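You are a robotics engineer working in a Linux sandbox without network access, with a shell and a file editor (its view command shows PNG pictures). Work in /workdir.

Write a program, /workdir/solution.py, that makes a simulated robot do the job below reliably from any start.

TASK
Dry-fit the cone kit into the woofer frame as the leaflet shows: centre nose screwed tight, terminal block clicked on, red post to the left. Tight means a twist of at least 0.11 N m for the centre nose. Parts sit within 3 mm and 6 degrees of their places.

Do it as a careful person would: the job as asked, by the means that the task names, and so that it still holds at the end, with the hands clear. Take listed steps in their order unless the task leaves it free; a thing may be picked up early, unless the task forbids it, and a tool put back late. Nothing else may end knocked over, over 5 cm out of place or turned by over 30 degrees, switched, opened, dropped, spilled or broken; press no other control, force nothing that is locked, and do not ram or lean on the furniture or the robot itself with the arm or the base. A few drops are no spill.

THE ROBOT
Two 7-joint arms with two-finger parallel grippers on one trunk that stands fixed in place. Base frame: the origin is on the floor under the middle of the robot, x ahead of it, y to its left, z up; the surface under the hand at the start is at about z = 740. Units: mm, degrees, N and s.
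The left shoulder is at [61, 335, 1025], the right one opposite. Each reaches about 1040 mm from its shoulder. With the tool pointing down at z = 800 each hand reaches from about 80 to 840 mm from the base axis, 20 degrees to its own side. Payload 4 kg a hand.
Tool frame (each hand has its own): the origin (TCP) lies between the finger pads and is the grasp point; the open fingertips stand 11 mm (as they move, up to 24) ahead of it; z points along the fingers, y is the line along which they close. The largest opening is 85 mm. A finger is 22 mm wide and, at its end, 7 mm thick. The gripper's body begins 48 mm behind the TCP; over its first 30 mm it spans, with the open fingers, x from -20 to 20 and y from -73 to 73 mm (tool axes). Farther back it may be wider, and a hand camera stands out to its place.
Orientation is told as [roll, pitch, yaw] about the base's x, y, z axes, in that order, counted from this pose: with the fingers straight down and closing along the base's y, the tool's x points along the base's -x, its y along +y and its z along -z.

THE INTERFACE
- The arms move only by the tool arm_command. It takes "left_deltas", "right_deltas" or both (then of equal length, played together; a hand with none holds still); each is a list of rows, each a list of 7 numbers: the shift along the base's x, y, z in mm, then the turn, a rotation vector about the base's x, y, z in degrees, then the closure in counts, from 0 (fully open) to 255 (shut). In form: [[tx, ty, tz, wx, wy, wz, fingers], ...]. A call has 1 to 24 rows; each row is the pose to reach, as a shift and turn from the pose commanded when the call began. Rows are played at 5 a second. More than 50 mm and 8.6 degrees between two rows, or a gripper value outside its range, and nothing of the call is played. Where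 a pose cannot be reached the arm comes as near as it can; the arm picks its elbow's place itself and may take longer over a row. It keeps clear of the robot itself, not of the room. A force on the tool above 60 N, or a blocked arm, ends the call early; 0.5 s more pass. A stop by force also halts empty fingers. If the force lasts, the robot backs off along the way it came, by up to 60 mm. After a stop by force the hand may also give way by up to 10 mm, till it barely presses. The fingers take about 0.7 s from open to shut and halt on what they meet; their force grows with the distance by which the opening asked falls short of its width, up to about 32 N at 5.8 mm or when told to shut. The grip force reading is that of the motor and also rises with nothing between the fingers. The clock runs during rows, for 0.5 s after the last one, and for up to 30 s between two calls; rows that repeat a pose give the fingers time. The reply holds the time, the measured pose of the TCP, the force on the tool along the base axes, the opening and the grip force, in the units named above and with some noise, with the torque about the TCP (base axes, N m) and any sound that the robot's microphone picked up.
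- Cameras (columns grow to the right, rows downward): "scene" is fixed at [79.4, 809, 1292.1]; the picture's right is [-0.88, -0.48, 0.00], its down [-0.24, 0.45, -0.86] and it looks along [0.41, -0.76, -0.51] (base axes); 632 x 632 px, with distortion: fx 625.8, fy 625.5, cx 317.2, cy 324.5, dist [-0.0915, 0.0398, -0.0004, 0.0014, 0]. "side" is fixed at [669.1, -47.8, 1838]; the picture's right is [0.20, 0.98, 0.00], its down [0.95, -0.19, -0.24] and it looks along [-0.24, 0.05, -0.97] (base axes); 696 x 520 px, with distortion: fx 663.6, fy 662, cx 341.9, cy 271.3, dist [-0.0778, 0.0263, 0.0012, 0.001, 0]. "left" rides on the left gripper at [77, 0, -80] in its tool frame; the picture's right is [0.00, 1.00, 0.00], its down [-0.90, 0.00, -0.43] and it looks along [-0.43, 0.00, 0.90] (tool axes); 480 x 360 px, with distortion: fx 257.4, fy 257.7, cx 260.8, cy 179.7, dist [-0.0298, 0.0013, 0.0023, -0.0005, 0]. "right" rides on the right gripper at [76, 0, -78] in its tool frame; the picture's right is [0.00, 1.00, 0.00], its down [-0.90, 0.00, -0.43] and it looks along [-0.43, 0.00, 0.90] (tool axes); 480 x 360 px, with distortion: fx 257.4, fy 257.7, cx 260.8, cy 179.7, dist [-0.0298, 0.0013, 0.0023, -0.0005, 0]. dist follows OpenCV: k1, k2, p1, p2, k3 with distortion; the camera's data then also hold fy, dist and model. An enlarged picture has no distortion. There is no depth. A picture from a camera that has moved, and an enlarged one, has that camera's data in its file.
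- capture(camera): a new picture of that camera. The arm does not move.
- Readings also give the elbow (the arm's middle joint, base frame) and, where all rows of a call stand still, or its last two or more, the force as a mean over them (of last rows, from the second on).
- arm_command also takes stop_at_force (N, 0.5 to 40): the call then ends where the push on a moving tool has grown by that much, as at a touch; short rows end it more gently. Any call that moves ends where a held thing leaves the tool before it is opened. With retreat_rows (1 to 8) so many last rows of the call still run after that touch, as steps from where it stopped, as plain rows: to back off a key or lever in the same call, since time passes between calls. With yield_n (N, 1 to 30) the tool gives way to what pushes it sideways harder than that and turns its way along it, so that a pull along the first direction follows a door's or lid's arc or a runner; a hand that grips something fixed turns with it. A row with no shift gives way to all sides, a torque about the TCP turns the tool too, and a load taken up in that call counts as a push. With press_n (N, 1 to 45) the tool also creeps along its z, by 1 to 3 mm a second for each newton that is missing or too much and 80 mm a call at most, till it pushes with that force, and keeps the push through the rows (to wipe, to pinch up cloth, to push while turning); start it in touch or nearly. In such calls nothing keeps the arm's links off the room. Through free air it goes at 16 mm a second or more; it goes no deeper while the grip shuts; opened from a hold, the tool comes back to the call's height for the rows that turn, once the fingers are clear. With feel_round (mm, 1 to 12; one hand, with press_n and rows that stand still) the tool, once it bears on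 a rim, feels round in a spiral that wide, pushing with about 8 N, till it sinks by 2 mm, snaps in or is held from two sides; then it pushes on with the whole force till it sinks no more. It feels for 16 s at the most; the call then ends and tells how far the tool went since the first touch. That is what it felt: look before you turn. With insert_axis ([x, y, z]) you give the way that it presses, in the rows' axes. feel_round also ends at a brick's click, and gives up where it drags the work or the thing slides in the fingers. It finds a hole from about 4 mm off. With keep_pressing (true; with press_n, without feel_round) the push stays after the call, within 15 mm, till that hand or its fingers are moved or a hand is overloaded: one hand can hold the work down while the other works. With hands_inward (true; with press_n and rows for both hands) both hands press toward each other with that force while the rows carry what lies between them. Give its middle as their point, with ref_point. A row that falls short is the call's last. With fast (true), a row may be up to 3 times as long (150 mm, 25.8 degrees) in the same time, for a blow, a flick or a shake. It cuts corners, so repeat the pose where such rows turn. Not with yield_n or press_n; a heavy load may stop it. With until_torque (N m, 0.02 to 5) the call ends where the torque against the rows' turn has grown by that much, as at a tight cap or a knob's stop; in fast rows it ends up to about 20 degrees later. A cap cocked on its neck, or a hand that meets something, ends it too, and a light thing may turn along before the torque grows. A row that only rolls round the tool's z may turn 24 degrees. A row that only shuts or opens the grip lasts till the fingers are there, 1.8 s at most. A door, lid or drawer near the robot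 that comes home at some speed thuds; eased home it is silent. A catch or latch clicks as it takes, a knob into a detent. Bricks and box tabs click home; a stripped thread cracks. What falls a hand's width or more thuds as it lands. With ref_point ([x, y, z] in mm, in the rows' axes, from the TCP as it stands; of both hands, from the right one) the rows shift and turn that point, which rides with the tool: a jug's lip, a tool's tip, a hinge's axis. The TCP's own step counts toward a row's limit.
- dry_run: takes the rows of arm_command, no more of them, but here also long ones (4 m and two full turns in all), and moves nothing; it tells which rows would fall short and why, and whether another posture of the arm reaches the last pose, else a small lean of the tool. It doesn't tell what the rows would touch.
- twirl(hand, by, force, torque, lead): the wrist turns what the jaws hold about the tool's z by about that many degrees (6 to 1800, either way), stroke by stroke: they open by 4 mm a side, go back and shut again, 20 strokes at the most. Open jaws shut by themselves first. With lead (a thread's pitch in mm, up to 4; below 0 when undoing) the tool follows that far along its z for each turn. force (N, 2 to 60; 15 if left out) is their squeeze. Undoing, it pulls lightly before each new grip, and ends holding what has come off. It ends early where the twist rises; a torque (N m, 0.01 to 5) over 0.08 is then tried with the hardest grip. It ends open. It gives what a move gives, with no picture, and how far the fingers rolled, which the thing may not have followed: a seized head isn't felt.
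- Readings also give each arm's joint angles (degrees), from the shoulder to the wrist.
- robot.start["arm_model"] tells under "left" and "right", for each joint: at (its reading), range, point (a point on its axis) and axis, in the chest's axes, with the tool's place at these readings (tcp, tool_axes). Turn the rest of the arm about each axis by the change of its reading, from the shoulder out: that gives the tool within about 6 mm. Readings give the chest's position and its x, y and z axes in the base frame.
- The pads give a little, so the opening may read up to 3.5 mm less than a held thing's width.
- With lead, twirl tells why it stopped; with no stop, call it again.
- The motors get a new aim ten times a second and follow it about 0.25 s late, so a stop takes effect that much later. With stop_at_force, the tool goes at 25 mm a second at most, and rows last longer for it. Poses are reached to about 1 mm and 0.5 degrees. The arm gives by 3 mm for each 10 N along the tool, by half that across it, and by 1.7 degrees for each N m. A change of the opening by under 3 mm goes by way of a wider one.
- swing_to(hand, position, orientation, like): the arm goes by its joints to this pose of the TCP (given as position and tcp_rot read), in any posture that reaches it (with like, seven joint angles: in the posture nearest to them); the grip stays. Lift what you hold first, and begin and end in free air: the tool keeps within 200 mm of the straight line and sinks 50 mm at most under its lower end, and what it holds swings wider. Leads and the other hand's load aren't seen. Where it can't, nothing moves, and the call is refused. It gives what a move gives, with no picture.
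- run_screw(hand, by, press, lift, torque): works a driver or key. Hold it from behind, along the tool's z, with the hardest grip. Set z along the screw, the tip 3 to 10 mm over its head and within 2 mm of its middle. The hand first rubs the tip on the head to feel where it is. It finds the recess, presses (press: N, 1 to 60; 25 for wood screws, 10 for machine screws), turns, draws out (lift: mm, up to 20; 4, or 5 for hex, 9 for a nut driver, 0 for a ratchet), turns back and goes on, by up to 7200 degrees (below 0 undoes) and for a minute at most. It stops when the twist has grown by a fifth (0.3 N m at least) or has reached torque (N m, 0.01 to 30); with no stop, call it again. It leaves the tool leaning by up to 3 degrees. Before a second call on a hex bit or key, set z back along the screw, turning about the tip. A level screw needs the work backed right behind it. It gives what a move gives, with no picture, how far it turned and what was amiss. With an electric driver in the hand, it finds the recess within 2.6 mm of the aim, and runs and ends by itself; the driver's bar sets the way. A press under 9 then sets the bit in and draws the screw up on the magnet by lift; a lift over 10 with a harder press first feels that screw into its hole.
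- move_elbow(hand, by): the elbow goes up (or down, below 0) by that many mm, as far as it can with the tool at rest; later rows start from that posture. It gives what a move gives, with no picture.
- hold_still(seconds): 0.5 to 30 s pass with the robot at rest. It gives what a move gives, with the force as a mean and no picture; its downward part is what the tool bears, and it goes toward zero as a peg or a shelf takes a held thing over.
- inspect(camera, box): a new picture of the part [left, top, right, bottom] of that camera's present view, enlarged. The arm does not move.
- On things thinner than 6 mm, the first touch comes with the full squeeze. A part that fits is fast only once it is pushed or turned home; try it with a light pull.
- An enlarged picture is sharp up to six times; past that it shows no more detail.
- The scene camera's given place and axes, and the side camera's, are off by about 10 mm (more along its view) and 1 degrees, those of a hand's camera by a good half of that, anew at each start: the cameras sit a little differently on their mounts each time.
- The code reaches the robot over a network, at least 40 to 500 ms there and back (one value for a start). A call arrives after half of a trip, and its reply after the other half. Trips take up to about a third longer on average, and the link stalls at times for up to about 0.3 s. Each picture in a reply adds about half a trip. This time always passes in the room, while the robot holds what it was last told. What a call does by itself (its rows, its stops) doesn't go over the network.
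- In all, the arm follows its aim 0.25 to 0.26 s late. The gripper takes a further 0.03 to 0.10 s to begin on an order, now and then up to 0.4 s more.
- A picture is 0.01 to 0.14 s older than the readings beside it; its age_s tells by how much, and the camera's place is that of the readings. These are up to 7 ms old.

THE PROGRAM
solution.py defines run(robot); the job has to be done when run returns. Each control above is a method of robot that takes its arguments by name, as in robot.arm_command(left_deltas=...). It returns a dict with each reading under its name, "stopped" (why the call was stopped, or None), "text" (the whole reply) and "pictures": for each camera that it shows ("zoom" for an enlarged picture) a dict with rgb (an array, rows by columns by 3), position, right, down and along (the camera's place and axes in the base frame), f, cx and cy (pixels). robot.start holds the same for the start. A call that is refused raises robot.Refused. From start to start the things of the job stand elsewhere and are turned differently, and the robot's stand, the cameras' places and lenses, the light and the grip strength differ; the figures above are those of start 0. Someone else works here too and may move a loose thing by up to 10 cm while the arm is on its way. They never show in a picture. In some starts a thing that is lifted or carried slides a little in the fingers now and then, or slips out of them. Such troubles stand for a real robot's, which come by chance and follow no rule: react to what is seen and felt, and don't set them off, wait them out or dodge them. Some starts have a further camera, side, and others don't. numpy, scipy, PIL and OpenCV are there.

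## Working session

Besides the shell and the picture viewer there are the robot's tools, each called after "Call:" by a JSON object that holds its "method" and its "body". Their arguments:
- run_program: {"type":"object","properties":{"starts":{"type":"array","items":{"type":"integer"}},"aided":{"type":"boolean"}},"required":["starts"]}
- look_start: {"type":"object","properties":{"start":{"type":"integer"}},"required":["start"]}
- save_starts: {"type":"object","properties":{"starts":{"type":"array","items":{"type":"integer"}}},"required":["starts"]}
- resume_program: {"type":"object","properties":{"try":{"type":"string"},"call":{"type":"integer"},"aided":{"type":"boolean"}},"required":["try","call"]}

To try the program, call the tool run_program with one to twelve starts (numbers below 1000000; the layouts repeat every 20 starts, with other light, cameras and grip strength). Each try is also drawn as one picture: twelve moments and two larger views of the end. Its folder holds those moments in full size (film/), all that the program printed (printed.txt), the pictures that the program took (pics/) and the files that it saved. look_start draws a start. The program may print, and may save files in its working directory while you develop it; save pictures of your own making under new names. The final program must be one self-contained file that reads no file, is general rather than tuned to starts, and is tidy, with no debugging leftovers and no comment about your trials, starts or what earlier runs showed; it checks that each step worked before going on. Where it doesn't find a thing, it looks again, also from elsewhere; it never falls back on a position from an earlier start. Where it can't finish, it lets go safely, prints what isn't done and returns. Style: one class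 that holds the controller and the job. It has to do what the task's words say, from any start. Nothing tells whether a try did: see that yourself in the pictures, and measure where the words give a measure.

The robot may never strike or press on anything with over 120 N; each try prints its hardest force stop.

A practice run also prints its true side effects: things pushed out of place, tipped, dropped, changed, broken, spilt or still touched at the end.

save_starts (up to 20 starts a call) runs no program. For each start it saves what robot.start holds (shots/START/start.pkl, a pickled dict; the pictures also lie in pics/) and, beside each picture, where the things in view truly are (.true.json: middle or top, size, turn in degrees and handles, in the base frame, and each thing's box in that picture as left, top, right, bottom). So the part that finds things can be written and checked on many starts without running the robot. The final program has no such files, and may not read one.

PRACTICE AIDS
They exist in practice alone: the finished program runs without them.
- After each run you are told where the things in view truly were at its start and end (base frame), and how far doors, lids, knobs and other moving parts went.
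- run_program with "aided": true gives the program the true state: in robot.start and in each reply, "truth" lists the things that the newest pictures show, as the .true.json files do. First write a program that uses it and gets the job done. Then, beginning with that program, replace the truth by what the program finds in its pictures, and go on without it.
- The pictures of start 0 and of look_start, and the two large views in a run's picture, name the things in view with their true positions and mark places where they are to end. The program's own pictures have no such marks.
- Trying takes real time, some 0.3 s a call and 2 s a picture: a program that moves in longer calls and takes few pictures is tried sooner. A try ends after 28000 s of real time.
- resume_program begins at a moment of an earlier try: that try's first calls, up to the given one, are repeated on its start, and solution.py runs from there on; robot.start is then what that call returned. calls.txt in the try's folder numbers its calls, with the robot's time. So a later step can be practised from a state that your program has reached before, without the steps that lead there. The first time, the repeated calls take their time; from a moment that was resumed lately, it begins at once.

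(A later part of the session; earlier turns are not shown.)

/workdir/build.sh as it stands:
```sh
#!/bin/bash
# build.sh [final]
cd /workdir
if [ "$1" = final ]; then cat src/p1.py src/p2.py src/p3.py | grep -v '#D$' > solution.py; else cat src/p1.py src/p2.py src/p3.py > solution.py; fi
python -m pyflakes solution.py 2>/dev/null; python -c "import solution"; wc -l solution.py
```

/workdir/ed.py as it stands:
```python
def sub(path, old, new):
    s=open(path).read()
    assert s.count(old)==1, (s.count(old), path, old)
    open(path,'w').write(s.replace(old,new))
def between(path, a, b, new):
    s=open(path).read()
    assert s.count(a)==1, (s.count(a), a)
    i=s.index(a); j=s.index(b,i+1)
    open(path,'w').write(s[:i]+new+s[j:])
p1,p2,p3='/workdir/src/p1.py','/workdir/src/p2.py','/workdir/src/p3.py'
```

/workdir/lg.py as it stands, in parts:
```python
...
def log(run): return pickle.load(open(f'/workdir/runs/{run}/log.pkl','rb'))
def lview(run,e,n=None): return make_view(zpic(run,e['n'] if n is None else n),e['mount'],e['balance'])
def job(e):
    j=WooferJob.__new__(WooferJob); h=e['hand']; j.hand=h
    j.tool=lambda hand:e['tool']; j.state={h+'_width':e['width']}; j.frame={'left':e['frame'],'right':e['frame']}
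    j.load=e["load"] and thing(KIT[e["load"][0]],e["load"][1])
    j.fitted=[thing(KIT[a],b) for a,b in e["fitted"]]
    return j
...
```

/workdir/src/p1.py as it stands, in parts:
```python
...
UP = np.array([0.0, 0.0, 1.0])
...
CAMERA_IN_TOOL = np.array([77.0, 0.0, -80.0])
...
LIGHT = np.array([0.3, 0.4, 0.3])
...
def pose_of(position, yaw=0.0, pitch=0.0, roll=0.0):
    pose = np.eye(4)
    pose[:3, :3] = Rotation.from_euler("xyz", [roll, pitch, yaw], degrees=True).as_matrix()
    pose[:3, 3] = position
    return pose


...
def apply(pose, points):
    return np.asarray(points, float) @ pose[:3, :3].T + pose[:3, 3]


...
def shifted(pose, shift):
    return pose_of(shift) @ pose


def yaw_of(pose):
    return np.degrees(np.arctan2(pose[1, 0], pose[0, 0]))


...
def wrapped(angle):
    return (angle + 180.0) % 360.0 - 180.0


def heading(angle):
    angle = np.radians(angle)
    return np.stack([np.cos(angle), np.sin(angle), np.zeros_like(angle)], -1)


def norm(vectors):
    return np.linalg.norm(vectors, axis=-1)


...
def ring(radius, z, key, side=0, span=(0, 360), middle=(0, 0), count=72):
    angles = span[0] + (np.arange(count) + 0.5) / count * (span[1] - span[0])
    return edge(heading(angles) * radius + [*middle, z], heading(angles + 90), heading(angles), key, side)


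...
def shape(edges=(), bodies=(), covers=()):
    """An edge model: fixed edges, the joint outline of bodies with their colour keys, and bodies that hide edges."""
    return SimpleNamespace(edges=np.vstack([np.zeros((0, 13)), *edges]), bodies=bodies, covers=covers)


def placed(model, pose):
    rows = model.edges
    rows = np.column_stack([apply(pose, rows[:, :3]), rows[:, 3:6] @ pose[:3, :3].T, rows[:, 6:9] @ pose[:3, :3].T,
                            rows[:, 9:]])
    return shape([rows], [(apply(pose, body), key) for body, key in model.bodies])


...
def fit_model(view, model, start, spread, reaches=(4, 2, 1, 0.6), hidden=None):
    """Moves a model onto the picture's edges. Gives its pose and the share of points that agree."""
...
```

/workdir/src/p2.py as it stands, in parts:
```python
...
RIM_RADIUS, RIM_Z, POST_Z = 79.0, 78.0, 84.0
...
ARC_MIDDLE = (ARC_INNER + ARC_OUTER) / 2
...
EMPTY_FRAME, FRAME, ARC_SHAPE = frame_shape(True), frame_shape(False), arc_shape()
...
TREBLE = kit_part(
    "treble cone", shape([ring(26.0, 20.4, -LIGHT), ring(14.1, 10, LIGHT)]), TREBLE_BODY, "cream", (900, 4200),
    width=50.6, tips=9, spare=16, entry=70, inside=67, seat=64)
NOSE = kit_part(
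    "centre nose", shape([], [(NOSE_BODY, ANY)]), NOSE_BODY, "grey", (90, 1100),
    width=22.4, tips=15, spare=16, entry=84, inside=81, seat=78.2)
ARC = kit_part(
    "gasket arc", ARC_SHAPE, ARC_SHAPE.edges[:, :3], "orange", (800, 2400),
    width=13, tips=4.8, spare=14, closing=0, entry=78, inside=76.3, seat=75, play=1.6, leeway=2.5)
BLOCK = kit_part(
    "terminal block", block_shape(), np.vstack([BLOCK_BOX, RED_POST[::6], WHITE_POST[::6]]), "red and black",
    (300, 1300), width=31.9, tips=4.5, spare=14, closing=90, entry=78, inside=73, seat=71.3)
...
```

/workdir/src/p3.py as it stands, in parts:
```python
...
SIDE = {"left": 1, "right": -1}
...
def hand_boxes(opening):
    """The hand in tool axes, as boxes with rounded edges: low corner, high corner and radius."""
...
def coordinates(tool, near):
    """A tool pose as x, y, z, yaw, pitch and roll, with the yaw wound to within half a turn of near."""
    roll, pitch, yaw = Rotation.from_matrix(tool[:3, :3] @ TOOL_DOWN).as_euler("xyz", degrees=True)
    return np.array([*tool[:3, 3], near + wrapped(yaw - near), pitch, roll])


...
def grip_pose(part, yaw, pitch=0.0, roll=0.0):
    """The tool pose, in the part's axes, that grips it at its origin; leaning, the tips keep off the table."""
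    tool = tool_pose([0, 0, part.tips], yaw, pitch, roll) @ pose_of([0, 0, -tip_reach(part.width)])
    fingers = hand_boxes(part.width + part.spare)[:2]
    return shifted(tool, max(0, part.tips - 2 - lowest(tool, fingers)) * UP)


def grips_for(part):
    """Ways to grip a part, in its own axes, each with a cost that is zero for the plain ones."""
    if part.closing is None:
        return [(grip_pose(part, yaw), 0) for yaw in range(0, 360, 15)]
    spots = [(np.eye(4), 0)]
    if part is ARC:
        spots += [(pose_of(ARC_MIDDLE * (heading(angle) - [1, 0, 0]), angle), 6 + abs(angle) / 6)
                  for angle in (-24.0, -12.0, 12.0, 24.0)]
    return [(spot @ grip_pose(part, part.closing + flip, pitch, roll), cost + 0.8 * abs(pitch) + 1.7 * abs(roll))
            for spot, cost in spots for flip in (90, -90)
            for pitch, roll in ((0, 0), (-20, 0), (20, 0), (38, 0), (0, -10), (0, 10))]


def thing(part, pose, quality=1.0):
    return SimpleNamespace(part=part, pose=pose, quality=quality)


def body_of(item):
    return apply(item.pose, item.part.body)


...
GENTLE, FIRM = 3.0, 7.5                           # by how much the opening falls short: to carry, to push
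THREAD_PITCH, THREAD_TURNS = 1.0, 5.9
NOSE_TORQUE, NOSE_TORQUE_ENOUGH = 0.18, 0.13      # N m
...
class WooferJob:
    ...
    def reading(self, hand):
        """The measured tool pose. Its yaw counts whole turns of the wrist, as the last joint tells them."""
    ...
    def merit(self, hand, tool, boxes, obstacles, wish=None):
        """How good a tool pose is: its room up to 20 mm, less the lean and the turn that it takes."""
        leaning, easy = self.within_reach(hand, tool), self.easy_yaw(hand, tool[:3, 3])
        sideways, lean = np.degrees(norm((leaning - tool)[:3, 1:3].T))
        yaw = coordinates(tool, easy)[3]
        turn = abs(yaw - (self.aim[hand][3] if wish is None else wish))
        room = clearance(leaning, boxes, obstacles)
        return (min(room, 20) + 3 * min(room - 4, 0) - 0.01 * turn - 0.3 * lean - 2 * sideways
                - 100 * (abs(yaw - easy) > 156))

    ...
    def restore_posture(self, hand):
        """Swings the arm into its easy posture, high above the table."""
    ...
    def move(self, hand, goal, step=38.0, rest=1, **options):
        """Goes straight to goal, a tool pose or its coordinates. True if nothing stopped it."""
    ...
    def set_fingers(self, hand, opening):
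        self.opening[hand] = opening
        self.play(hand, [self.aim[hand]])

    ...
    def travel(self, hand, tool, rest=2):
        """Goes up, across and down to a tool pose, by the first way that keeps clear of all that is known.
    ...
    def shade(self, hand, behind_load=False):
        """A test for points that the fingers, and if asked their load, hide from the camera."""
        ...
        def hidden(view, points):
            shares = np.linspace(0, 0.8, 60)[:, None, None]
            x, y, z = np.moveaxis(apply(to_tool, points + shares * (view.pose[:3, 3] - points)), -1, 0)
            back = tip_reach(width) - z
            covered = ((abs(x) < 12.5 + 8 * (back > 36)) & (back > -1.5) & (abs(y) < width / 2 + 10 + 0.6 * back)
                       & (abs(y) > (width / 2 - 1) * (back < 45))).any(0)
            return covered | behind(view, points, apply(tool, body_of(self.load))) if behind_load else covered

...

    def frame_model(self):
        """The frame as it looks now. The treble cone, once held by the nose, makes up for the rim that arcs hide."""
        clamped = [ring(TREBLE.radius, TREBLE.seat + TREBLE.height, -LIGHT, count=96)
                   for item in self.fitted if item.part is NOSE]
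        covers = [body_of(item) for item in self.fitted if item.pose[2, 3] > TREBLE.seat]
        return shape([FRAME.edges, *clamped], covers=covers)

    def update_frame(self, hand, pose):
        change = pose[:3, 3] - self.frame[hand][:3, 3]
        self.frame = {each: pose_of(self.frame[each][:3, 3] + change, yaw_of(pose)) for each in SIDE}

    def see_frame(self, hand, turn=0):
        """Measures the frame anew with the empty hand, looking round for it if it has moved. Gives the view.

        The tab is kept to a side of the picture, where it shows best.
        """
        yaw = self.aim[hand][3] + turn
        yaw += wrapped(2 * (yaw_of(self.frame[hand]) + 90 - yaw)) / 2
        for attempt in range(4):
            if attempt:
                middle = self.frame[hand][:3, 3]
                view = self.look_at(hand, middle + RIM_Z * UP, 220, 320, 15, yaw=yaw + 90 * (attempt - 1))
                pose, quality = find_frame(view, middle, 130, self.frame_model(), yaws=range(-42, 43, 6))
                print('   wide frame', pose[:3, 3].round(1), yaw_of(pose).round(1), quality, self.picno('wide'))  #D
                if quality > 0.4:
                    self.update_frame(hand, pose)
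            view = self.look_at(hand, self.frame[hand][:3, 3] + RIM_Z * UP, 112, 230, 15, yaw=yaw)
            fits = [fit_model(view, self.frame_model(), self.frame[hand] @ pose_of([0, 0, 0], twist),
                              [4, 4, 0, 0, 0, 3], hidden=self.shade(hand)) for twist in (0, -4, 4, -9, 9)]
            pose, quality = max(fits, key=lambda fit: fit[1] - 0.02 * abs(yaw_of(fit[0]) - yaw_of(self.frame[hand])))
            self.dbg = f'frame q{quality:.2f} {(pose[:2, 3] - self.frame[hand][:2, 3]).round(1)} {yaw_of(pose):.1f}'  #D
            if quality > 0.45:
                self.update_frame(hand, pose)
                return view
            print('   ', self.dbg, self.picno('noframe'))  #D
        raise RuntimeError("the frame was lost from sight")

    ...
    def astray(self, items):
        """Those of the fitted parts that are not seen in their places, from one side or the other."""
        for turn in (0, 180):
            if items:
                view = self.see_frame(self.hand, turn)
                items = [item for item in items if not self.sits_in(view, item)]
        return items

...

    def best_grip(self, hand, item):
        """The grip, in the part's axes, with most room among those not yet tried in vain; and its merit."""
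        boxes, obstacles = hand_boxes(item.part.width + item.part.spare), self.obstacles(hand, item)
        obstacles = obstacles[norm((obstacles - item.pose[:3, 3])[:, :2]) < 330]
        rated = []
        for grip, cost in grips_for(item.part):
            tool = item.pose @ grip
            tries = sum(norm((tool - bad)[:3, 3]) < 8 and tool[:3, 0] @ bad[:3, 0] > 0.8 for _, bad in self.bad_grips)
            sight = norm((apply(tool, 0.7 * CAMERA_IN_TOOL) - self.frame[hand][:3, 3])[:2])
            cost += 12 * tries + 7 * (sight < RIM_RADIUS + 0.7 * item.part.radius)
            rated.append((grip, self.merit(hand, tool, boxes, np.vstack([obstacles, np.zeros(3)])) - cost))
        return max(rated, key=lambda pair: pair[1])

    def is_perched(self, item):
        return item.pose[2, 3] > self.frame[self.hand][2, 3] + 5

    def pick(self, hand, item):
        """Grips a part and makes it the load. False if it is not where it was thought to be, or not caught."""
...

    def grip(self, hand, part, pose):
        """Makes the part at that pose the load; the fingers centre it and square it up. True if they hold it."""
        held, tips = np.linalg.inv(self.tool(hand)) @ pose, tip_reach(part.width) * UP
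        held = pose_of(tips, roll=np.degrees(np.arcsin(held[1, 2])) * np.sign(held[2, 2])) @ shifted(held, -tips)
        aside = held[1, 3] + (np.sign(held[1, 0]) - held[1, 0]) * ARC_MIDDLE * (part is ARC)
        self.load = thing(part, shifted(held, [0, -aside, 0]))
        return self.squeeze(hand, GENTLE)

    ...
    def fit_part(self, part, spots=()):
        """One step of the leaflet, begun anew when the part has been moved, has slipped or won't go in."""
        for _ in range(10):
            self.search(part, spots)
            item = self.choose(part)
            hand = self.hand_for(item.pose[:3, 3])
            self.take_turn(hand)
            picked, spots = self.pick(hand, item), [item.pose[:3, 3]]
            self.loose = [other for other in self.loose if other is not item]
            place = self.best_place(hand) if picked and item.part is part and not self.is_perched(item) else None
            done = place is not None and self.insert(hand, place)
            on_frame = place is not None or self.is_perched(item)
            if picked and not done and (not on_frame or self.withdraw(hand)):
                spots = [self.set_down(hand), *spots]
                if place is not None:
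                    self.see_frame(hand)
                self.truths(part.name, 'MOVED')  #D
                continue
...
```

View /workdir/pics/m1.png

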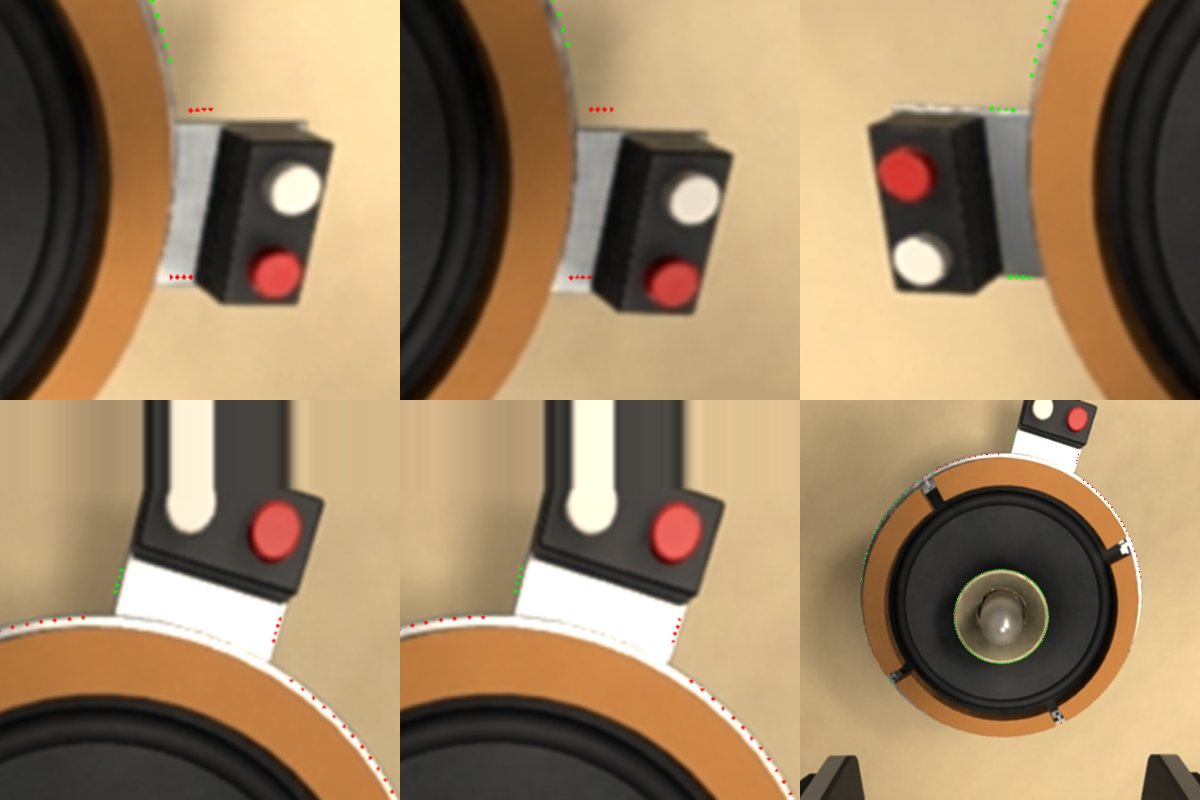

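```bash
cd /workdir && python - <<'EOF'
from ed import *
between(p3, '''    def frame_model(self):''', '''    def update_frame(''', '''    def frame_model(self):
        """The frame as it looks now. The clamped treble cone and the block make up for the edges that are hidden."""
        edges = [FRAME.edges, *(placed(BLOCK.model, item.pose).edges for item in self.fitted if item.part is BLOCK)]
        if any(item.part is NOSE for item in self.fitted):
            edges.append(ring(TREBLE.radius, TREBLE.seat + TREBLE.height, -LIGHT, count=96))
        return shape(edges, covers=[body_of(item) for item in self.fitted if item.part in (NOSE, ARC)])

''')
sub(p3, '''    def see_frame(self, hand, turn=0):''', '''    def see_frame(self, hand, side=0):''')
sub(p3, '''        The tab is kept to a side of the picture, where it shows best.
        """
        yaw = self.aim[hand][3] + turn
        yaw += wrapped(2 * (yaw_of(self.frame[hand]) + 90 - yaw)) / 2
''', '''        The tab shows best at a side of the picture: side 0 takes the smaller turn of the hand, 1 the larger.
        """
        yaws = yaw_of(self.frame[hand]) + SIDE[hand] * np.array([90, 270])
        yaw = sorted(yaws, key=lambda each: abs(each - self.aim[hand][3]))[side]
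''')
sub(p3, '''        for turn in (0, 180):
            if items:
                view = self.see_frame(self.hand, turn)
''', '''        for side in (0, 1):
            if items:
                view = self.see_frame(self.hand, side)
''')
sub(p3, '''                - 100 * (abs(yaw - easy) > 156))''', '''                - 100 * (room < 1 or abs(yaw - easy) > 156))''')
between(p3, '''def grips_for(part):''', '''def thing(''', '''def grips_for(part, slanted):
    """Ways to grip a part, in its own axes, each with a cost that is zero for the plain ones.

    Slanted grips only pinch it, whichever way it lies.
    """
    spots = [(np.eye(4), 0)]
    if part is ARC:
        spots += [(pose_of(ARC_MIDDLE * (heading(angle) - [1, 0, 0]), angle), 6 + abs(angle) / 6)
                  for angle in (-24.0, -12.0, 12.0, 24.0)]
    if slanted:
        turns = [(yaw, pitch, 0) for yaw in range(0, 360, 15) for pitch in (-45, -30, 30, 45)]
    elif part.closing is None:
        turns = [(yaw, 0, 0) for yaw in range(0, 360, 15)]
    else:
        turns = [(part.closing + flip, pitch, roll) for flip in (90, -90)
                 for pitch, roll in ((0, 0), (-20, 0), (20, 0), (0, -10), (0, 10))]
    return [(spot @ grip_pose(part, yaw, pitch, roll), cost + (0.2 if slanted else 0.8) * abs(pitch) + 1.7 * abs(roll))
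            for spot, cost in spots for yaw, pitch, roll in turns]


''')
between(p3, '''    def best_grip(self, hand, item):''', '''    def is_perched(''', '''    def best_grip(self, hand, item, slanted=False):
        """The grip, in the part's axes, with most room on its way in among those not yet tried in vain; and its merit."""
        boxes = hand_boxes(item.part.width + (PINCH_SPARE if slanted else item.part.spare))
        obstacles = self.obstacles(hand, but=None if slanted else item)
        obstacles = np.vstack([obstacles[norm((obstacles - item.pose[:3, 3])[:, :2]) < 330], np.zeros(3)])
        rated = []
        for grip, cost in grips_for(item.part, slanted):
            tool = item.pose @ grip
            tries = sum(norm((tool - bad)[:3, 3]) < 8 and tool[:3, 0] @ bad[:3, 0] > 0.8 for _, bad in self.bad_grips)
            sight = norm((apply(tool, 0.7 * CAMERA_IN_TOOL) - self.frame[hand][:3, 3])[:2])
            cost += 12 * tries + 7 * (sight < RIM_RADIUS + 0.7 * item.part.radius)
            way = [shifted(tool, back * (-tool[:3, 2] if slanted else UP)) for back in (0, 35, 70)]
            rated.append((grip, min(self.merit(hand, stop, boxes, obstacles) for stop in way) - cost))
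        return max(rated, key=lambda pair: pair[1])

''')
sub(p3, '''    def grip(self, hand, part, pose):''', '''    def drag_clear(self, hand, item):
        """Reaches in at a slant for a part that can't be gripped from above and draws it out. Tells where to."""
        grip, merit = self.best_grip(hand, item, slanted=True)
        tool, self.opening[hand] = item.pose @ grip, item.part.width + PINCH_SPARE
        outward = -tool[:3, 2] * [1, 1, 0] / norm(tool[:2, 2])
        self.bad_grips.append((hand, tool))
        print('   drag', item.part.name, hand, self.state['t'], item.pose[:2, 3].round(), coordinates(tool, 0).round(), round(merit))  #D
        if merit > BLOCKED and self.travel(hand, shifted(tool, -110 * tool[:3, 2]), rest=0):
            self.move(hand, tool, step=5, stop_at_force=3)
            print('   in', (self.reading(hand)[:3] - tool[:3, 3]).round(1), self.state[hand + '_joint angles'], self.state[hand + '_elbow'], bool(self.state['stopped']))  #D
            if norm(self.reading(hand)[:3] - tool[:3, 3]) < 6:
                self.set_fingers(hand, 0)
                self.move(hand, shifted(tool, 70 * outward + 2 * UP), step=5, stop_at_force=6)
                print('   out', self.state[hand + '_width'], (self.reading(hand)[:3] - tool[:3, 3]).round(1), self.state[hand + '_elbow'], bool(self.state['stopped']))  #D
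                self.set_fingers(hand, item.part.width + PINCH_SPARE)
            self.move(hand, self.tool(hand) @ pose_of([0, 0, -110]), step=15, rest=0)
        self.restore_posture(hand)
        return tool[:3, 3] + 40 * outward

    def grip(self, hand, part, pose):''')
sub(p3, '''THREAD_PITCH, THREAD_TURNS''', '''PINCH_SPARE = 32.0                                # the extra opening for a part that lies askew to the fingers
BLOCKED = -70.0                                   # a grip with less merit can't be had
THREAD_PITCH, THREAD_TURNS''')
sub(p3, '''            picked, spots = self.pick(hand, item), [item.pose[:3, 3]]
            self.loose = [other for other in self.loose if other is not item]
''', '''            hemmed_in = self.best_grip(hand, item)[1] < BLOCKED and not self.is_perched(item)
            spots = [self.drag_clear(hand, item) if hemmed_in else item.pose[:3, 3]]
            picked = not hemmed_in and self.pick(hand, item)
            self.loose = [other for other in self.loose if other is not item]
''')
EOF
./build.sh
cat > e1.py <<'EOF'
from lg import *
for run in sorted(glob.glob('runs/02[26]_*')):
  run=run[5:]; L=log(run); out=[]
  for e in [e for e in L if e['tag']=='check' and any(a=='terminal block' for a,b in e['fitted'])]:
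    if out and out[-1][0]==e['n']: continue
    j=job(e); v=lview(run,e); h=e['hand']
    before=[x for x in L if x['tag']=='frame'][-1]['frame']
    fits=[fit_model(v,j.frame_model(),before@pose_of([0,0,0],t),[4,4,0,0,0,3],hidden=j.shade(h)) for t in (0,-4,4,-9,9)]
    pose,q=max(fits,key=lambda fit: fit[1]-0.02*abs(yaw_of(fit[0])-yaw_of(before)))
    out.append((e['n'],round(yaw_of(e['frame']),1),round(yaw_of(pose),1),round(q,2),(pose-e['frame'])[:2,3].round(1).tolist()))
  if out: print(run,round(yaw_of(before),1),[tuple(map(lambda x: x if isinstance(x,list) else float(x),o)) for o in out])
EOF
python e1.py
```

```text
1518 solution.py
022_start40 -0.9 [(64.0, -1.0, -1.0, 0.73, [0.0, -0.0]), (65.0, -1.1, -1.1, 0.77, [-0.0, 0.0])]
022_start41 -0.3 [(57.0, -0.4, -0.4, 0.75, [0.1, 0.0]), (58.0, -0.4, -0.4, 0.75, [0.1, 0.0])]
022_start42 -0.1 [(103.0, -0.0, 0.1, 0.77, [-0.1, -0.0]), (104.0, 0.1, 0.1, 0.75, [-0.2, -0.0])]
022_start43 -0.9 [(57.0, -0.6, -0.4, 0.64, [0.4, 0.2]), (58.0, -0.5, -0.4, 0.6, [0.4, 0.2])]
022_start44 -0.6 [(68.0, -0.9, -0.7, 0.65, [-0.2, 0.2]), (69.0, -0.8, -0.7, 0.67, [-0.2, 0.1])]
022_start45 -0.8 [(62.0, -1.5, -0.8, 0.57, [-1.3, 1.0]), (63.0, -1.5, -0.9, 0.58, [-1.3, 1.1])]
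022_start46 -0.1 [(59.0, -0.4, -0.6, 0.72, [0.1, -0.0]), (60.0, -0.5, -0.6, 0.72, [0.1, -0.0])]
022_start47 -0.2 [(57.0, -0.3, -0.3, 0.7, [-0.4, 0.0]), (58.0, -0.4, -0.3, 0.61, [-0.5, 0.1]), (59.0, 0.2, 0.4, 0.62, [-0.2, 0.0])]
026_start42 -0.2 [(59.0, -0.2, -0.1, 0.71, [-0.1, -0.0]), (60.0, -0.2, -0.2, 0.67, [-0.2, -0.0])]
026_start48 -0.7 [(59.0, 0.6, -0.8, 0.68, [0.3, 0.2]), (60.0, 1.6, -0.8, 0.68, [0.2, 0.1]), (61.0, -0.9, -0.7, 0.67, [0.4, 0.3])]
026_start51 1.4 [(57.0, 1.3, 1.1, 0.75, [0.2, -0.0]), (58.0, 1.3, 1.1, 0.76, [0.2, -0.0])]
026_start57 -0.0 [(57.0, 0.2, -0.3, 0.53, [-0.8, 0.0]), (58.0, 0.3, -0.2, 0.6, [-0.6, 0.0])]
026_start65 0.1 [(57.0, -0.1, -0.1, 0.82, [-0.0, -0.0]), (58.0, -0.2, -0.1, 0.82, [-0.0, -0.0])]
```

```bash
cd /workdir && ls && cat build.sh && wc -l src/*.py && cat src/p1.py
```

```text
ab.sh
base.py
build.sh
cal0.npy
cal0L.npy
cal0R.npy
cal1.py
cal2.py
cal3.py
dbg.py
e1.py
ed.py
lay.py
lg.py
mont.py
o2.py
o3.py
o4.py
ov.py
pics
prof.py
refine.py
runs
shots
solution.py
src
src_015
src_016
src_017
src_018
src_019
src_021
start0
sv.py
t1.py
t2.py
t3.py
t_cal.py
t_find.py
tools.py
vis.py
#!/bin/bash
# build.sh [final]
cd /workdir
if [ "$1" = final ]; then cat src/p1.py src/p2.py src/p3.py | grep -v '#D$' > solution.py; else cat src/p1.py src/p2.py src/p3.py > solution.py; fi
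python -m pyflakes solution.py 2>/dev/null; python -c "import solution"; wc -l solution.py
   334 src/a_vision.py
   216 src/b_proto.py
   279 src/p1.py
   288 src/p2.py
   951 src/p3.py
    12 src/r1.py
     5 src/res0.py
    77 src/x_drop.py
    27 src/x_peck.py
  2189 total
"""Dry-fits the cone kit into the woofer frame, in the order of the leaflet.

Lengths are mm, angles degrees. A pose is a 4 x 4 matrix; a part's origin is the middle of its foot.
"""
from contextlib import suppress
from types import SimpleNamespace

import cv2
import numpy as np
from scipy.ndimage import gaussian_filter, gaussian_filter1d
from scipy.spatial.transform import Rotation

TABLE_Z = 740.0
TABLE_RGB = np.array([200.0, 172.0, 128.0])
UP = np.array([0.0, 0.0, 1.0])
TOOL_DOWN = np.diag([-1.0, 1.0, -1.0])
CAMERA_IN_TOOL = np.array([77.0, 0.0, -80.0])

# Colour keys: weights of red, green and blue.
LIGHT = np.array([0.3, 0.4, 0.3])
WARM = np.array([1.0, 0.0, -1.0])       # zero for any grey
ORANGE = np.array([0.7, 0.0, -1.1])     # zero for the table, in light or shade
RED = np.array([0.9, -1.0, 0.0])
ANY = np.zeros(3)                       # any change of colour


# ---------------------------------------------------------------- geometry

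def pose_of(position, yaw=0.0, pitch=0.0, roll=0.0):
    pose = np.eye(4)
    pose[:3, :3] = Rotation.from_euler("xyz", [roll, pitch, yaw], degrees=True).as_matrix()
    pose[:3, 3] = position
    return pose


def tool_pose(position, yaw=0.0, pitch=0.0, roll=0.0):
    pose = pose_of(position, yaw, pitch, roll)
    pose[:3, :3] = pose[:3, :3] @ TOOL_DOWN
    return pose


def apply(pose, points):
    return np.asarray(points, float) @ pose[:3, :3].T + pose[:3, 3]


def nudged(pose, change):
    """The pose shifted by change[:3] and turned by change[3:], both in its own axes."""
    step = np.eye(4)
    step[:3, :3] = cv2.Rodrigues(np.radians(change[3:]))[0]
    step[:3, 3] = change[:3]
    return pose @ step


def shifted(pose, shift):
    return pose_of(shift) @ pose


def yaw_of(pose):
    return np.degrees(np.arctan2(pose[1, 0], pose[0, 0]))


def tilt_of(pose):
    return np.degrees(np.arccos(np.clip(pose[2, 2], -1, 1)))


def wrapped(angle):
    return (angle + 180.0) % 360.0 - 180.0


def heading(angle):
    angle = np.radians(angle)
    return np.stack([np.cos(angle), np.sin(angle), np.zeros_like(angle)], -1)


def norm(vectors):
    return np.linalg.norm(vectors, axis=-1)


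# ---------------------------------------------------------------- cameras

def make_view(picture, mount, balance):
    """A picture with its camera. mount corrects the camera's given pose, balance its colour cast."""
    given = np.eye(4)
    axes = np.array([picture["right"], picture["down"], picture["along"]], float).T
    given[:3, :3] = Rotation.from_matrix(axes).as_matrix()
    given[:3, 3] = picture["position"]
    image = cv2.GaussianBlur(picture["rgb"].astype(np.float32) * np.float32(balance), (0, 0), 0.7)
    return SimpleNamespace(
        image=image, given=given, pose=nudged(given, mount), dist=picture.get("dist"), masks=None,
        focal=np.array([picture["f"], picture.get("fy", picture["f"])]),
        centre=np.array([picture["cx"], picture["cy"]]))


def project(view, points):
    local = (np.asarray(points, float) - view.pose[:3, 3]) @ view.pose[:3, :3]
    flat = local[..., :2] / np.maximum(local[..., 2:], 1e-3)
    if view.dist is not None:
        k1, k2, p1, p2, k3 = view.dist
        x, y = np.clip(flat[..., 0], -2, 2), np.clip(flat[..., 1], -2, 2)
        r = x * x + y * y
        scale = 1 + r * (k1 + r * (k2 + r * k3))
        flat = np.stack([x * scale + 2 * p1 * x * y + p2 * (r + 2 * x * x),
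                         y * scale + p1 * (r + 2 * y * y) + 2 * p2 * x * y], -1)
    return flat * view.focal + view.centre


def in_picture(view, pixels, margin=2):
    height, width = view.image.shape[:2]
    return ((pixels >= margin) & (pixels <= np.array([width, height]) - 1 - margin)).all(-1)


def sample(image, pixels):
    pixels = pixels.astype(np.float32)
    return cv2.remap(image, pixels[..., 0], pixels[..., 1], cv2.INTER_LINEAR,
                     borderMode=cv2.BORDER_REPLICATE)


def pixels_per_mm(view, point):
    return view.focal[0] / ((point - view.pose[:3, 3]) @ view.pose[:3, 2])


def behind(view, points, body):
    """Which points lie within a body's outline in the picture, or within a millimetre of it."""
    corners = cv2.convexHull(np.float32(project(view, body)))[:, 0]
    normals = (np.roll(corners, -1, 0) - corners)[:, ::-1] * [1, -1]
    beyond = ((project(view, points)[:, None] - corners) * normals).sum(2) / norm(normals)
    return beyond.max(1, initial=-np.inf) < 1.0 + pixels_per_mm(view, body.mean(0))


def plan_view(view, middle, half, step):
    """The picture resampled on the level plane through middle: colours, points and what is in view."""
    ticks = np.arange(-half, half + step / 2, step)
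    points = np.stack(np.meshgrid(ticks, ticks, [0.0], indexing="ij"), -1)[:, :, 0] + middle
    pixels = project(view, points)
    blur = 0.4 * step * pixels_per_mm(view, middle)
    image = cv2.GaussianBlur(view.image, (0, 0), blur) if blur > 0.7 else view.image
    return sample(image, pixels), points, in_picture(view, pixels)


# ---------------------------------------------------------------- edge models and their fit

def edge(points, along, outward, key, side=0):
    """Rows of an edge model. The colour key rises across the edge toward outward.

    side 1 (-1) keeps a point only where outward faces toward (away from) the camera.
    """
    columns = [np.broadcast_to(column, points.shape) for column in (points, along, outward, key)]
    return np.column_stack(columns + [np.full(len(points), side)])


def ring(radius, z, key, side=0, span=(0, 360), middle=(0, 0), count=72):
    angles = span[0] + (np.arange(count) + 0.5) / count * (span[1] - span[0])
    return edge(heading(angles) * radius + [*middle, z], heading(angles + 90), heading(angles), key, side)


def line(start, end, key, side=0, count=10):
    """A level edge; outward is to the right of the way from start to end."""
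    start, end = np.array(start, float), np.array(end, float)
    along = (end - start) / norm(end - start)
    points = start + np.linspace(0.1, 0.9, count)[:, None] * (end - start)
    return edge(points, along, np.cross(along, UP), key, side)


def revolved(profile):
    return np.vstack([heading(np.arange(0, 360, 5.0)) * radius + z * UP for radius, z in profile])


def cuboid(low, high, step=8.0):
    ticks = [np.linspace(a, b, int((b - a) / step) + 1 + (b > a)) for a, b in zip(low, high)]
    return np.stack(np.meshgrid(*ticks), -1).reshape(-1, 3)


def shape(edges=(), bodies=(), covers=()):
    """An edge model: fixed edges, the joint outline of bodies with their colour keys, and bodies that hide edges."""
    return SimpleNamespace(edges=np.vstack([np.zeros((0, 13)), *edges]), bodies=bodies, covers=covers)


def placed(model, pose):
    rows = model.edges
    rows = np.column_stack([apply(pose, rows[:, :3]), rows[:, 3:6] @ pose[:3, :3].T, rows[:, 6:9] @ pose[:3, :3].T,
                            rows[:, 9:]])
    return shape([rows], [(apply(pose, body), key) for body, key in model.bodies])


def outline(view, pose, body, key, count=72):
    """The edge model of a convex body's silhouette."""
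    pixels = project(view, apply(pose, body))
    loop = cv2.convexHull(pixels.astype(np.float32), returnPoints=False)[:, 0]
    loop = np.append(loop, loop[0])
    run = np.append(0, np.cumsum(norm(np.diff(pixels[loop], axis=0))))
    marks = (np.arange(count)[:, None] + [0.0, 0.5, 1.0]) / count * run[-1]
    before, points, after = np.stack([np.interp(marks, run, body[loop, k]) for k in range(3)], -1).swapaxes(0, 1)
    along = (after - before) / norm(after - before)[:, None]
    outward = np.cross(along, points - apply(np.linalg.inv(pose), view.pose[:3, 3]))
    outward *= (np.sign((outward * (points - body.mean(0))).sum(1)) / norm(outward))[:, None]
    return edge(points, along, outward, key)


def match_edges(view, model, pose, reach, hidden=None):
    """Pairs the model's points with the picture's edges up to reach mm away."""
    rows = model.edges
    for body, key in model.bodies:
        rim = outline(view, pose, body, key)
        for other in (other for other, _ in model.bodies if other is not body):
            rim = rim[~behind(view, apply(pose, rim[:, :3]), apply(pose, other))]
        rows = np.vstack([rows, rim])
    eye = apply(np.linalg.inv(pose), view.pose[:3, 3])
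    rows = rows[rows[:, 12] * ((eye - rows[:, :3]) * rows[:, 6:9]).sum(1) >= 0]
    world = apply(pose, rows[:, :3])
    keep = in_picture(view, project(view, world), 4)
    for body in model.covers:
        keep &= ~behind(view, world, apply(pose, body))
    if hidden is not None:
        keep &= ~hidden(view, world)
    rows = rows[keep]
    if len(rows) < 8:
        return None
    pixels = project(view, world[keep])
    along = project(view, apply(pose, rows[:, :3] + 0.1 * rows[:, 3:6])) - pixels
    outward = project(view, apply(pose, rows[:, :3] + 0.1 * rows[:, 6:9])) - pixels
    normals = along[:, ::-1] * [1, -1]
    normals *= (np.sign((normals * outward).sum(1)) / (norm(normals) + 1e-9))[:, None]
    scale = pixels_per_mm(view, pose[:3, 3])
    span = max(reach * scale, 1.5)
    steps = np.arange(-np.ceil(span) - 4, np.ceil(span) + 4.1, 0.5)
    colours = sample(view.image, pixels[:, None] + steps[None, :, None] * normals[:, None])
    change = 2 * gaussian_filter1d(colours, 1.6, axis=1, order=1)
    keys = rows[:, None, 9:12]
    slope = np.where(keys.any(2), (change * keys).sum(2), norm(change))
    peak = (slope >= np.roll(slope, 1, 1)) & (slope >= np.roll(slope, -1, 1)) & (abs(steps) <= span)
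    merit = np.where(peak, slope * np.exp(-0.5 * (steps / span) ** 2), 0)
    index = np.arange(len(rows))
    best = np.clip(merit.argmax(1), 1, len(steps) - 2)
    low, top, high = (slope[index, best + k] for k in (-1, 0, 1))
    offset = steps[best] + 0.5 * np.clip(0.5 * (low - high) / (low - 2 * top + high - 1e-9), -0.5, 0.5)
    return SimpleNamespace(view=view, points=rows[:, :3], normals=normals, scale=scale,
                           found=merit[index, best] > 1.0, pixels=pixels + offset[:, None] * normals)


def misfit(match, pose):
    """How far, in pixels, each model point lies from its edge."""
    gaps = ((project(match.view, apply(pose, match.points)) - match.pixels) * match.normals).sum(1)
    return gaps[match.found]


def robust_solve(residuals, values, spread, softness, rounds=4):
    """Gauss-Newton with Cauchy weights. spread is each value's prior about zero; 0 holds it."""
    values = values.copy()
    free = np.flatnonzero(spread)
    for _ in range(rounds):
        gaps = residuals(values)
        slopes = np.stack([(residuals(values + 0.01 * np.eye(len(values))[k]) - gaps) / 0.01 for k in free], 1)
        weighted = slopes.T / (1 + (gaps / softness) ** 2) / softness ** 2
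        prior = 1 / spread[free] ** 2
        values[free] -= np.linalg.solve(weighted @ slopes + np.diag(prior), weighted @ gaps + prior * values[free])
    return values


def fit_model(view, model, start, spread, reaches=(4, 2, 1, 0.6), hidden=None):
    """Moves a model onto the picture's edges. Gives its pose and the share of points that agree."""
    change, spread = np.zeros(6), np.array(spread, float)
    for reach in reaches:
        match = match_edges(view, model, nudged(start, change), reach, hidden)
        if match is None or match.found.sum() < 8:
            return start, 0.0
        change = robust_solve(lambda c: misfit(match, nudged(start, c)), change, spread,
                              max(0.5, 0.25 * reach * match.scale))
    pose = nudged(start, change)
    return pose, (abs(misfit(match, pose)) < max(0.8, 0.35 * match.scale)).sum() / len(match.points)


def round_about(pose, radius):
    return [pose, *(shifted(pose, radius * way) for way in heading(np.arange(0, 360, 60.0)))]


def best_fit(view, model, starts, spread, reaches=(4, 2, 1, 0.6), hidden=None):
    return max((fit_model(view, model, start, spread, reaches, hidden) for start in starts), key=lambda fit: fit[1])
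```

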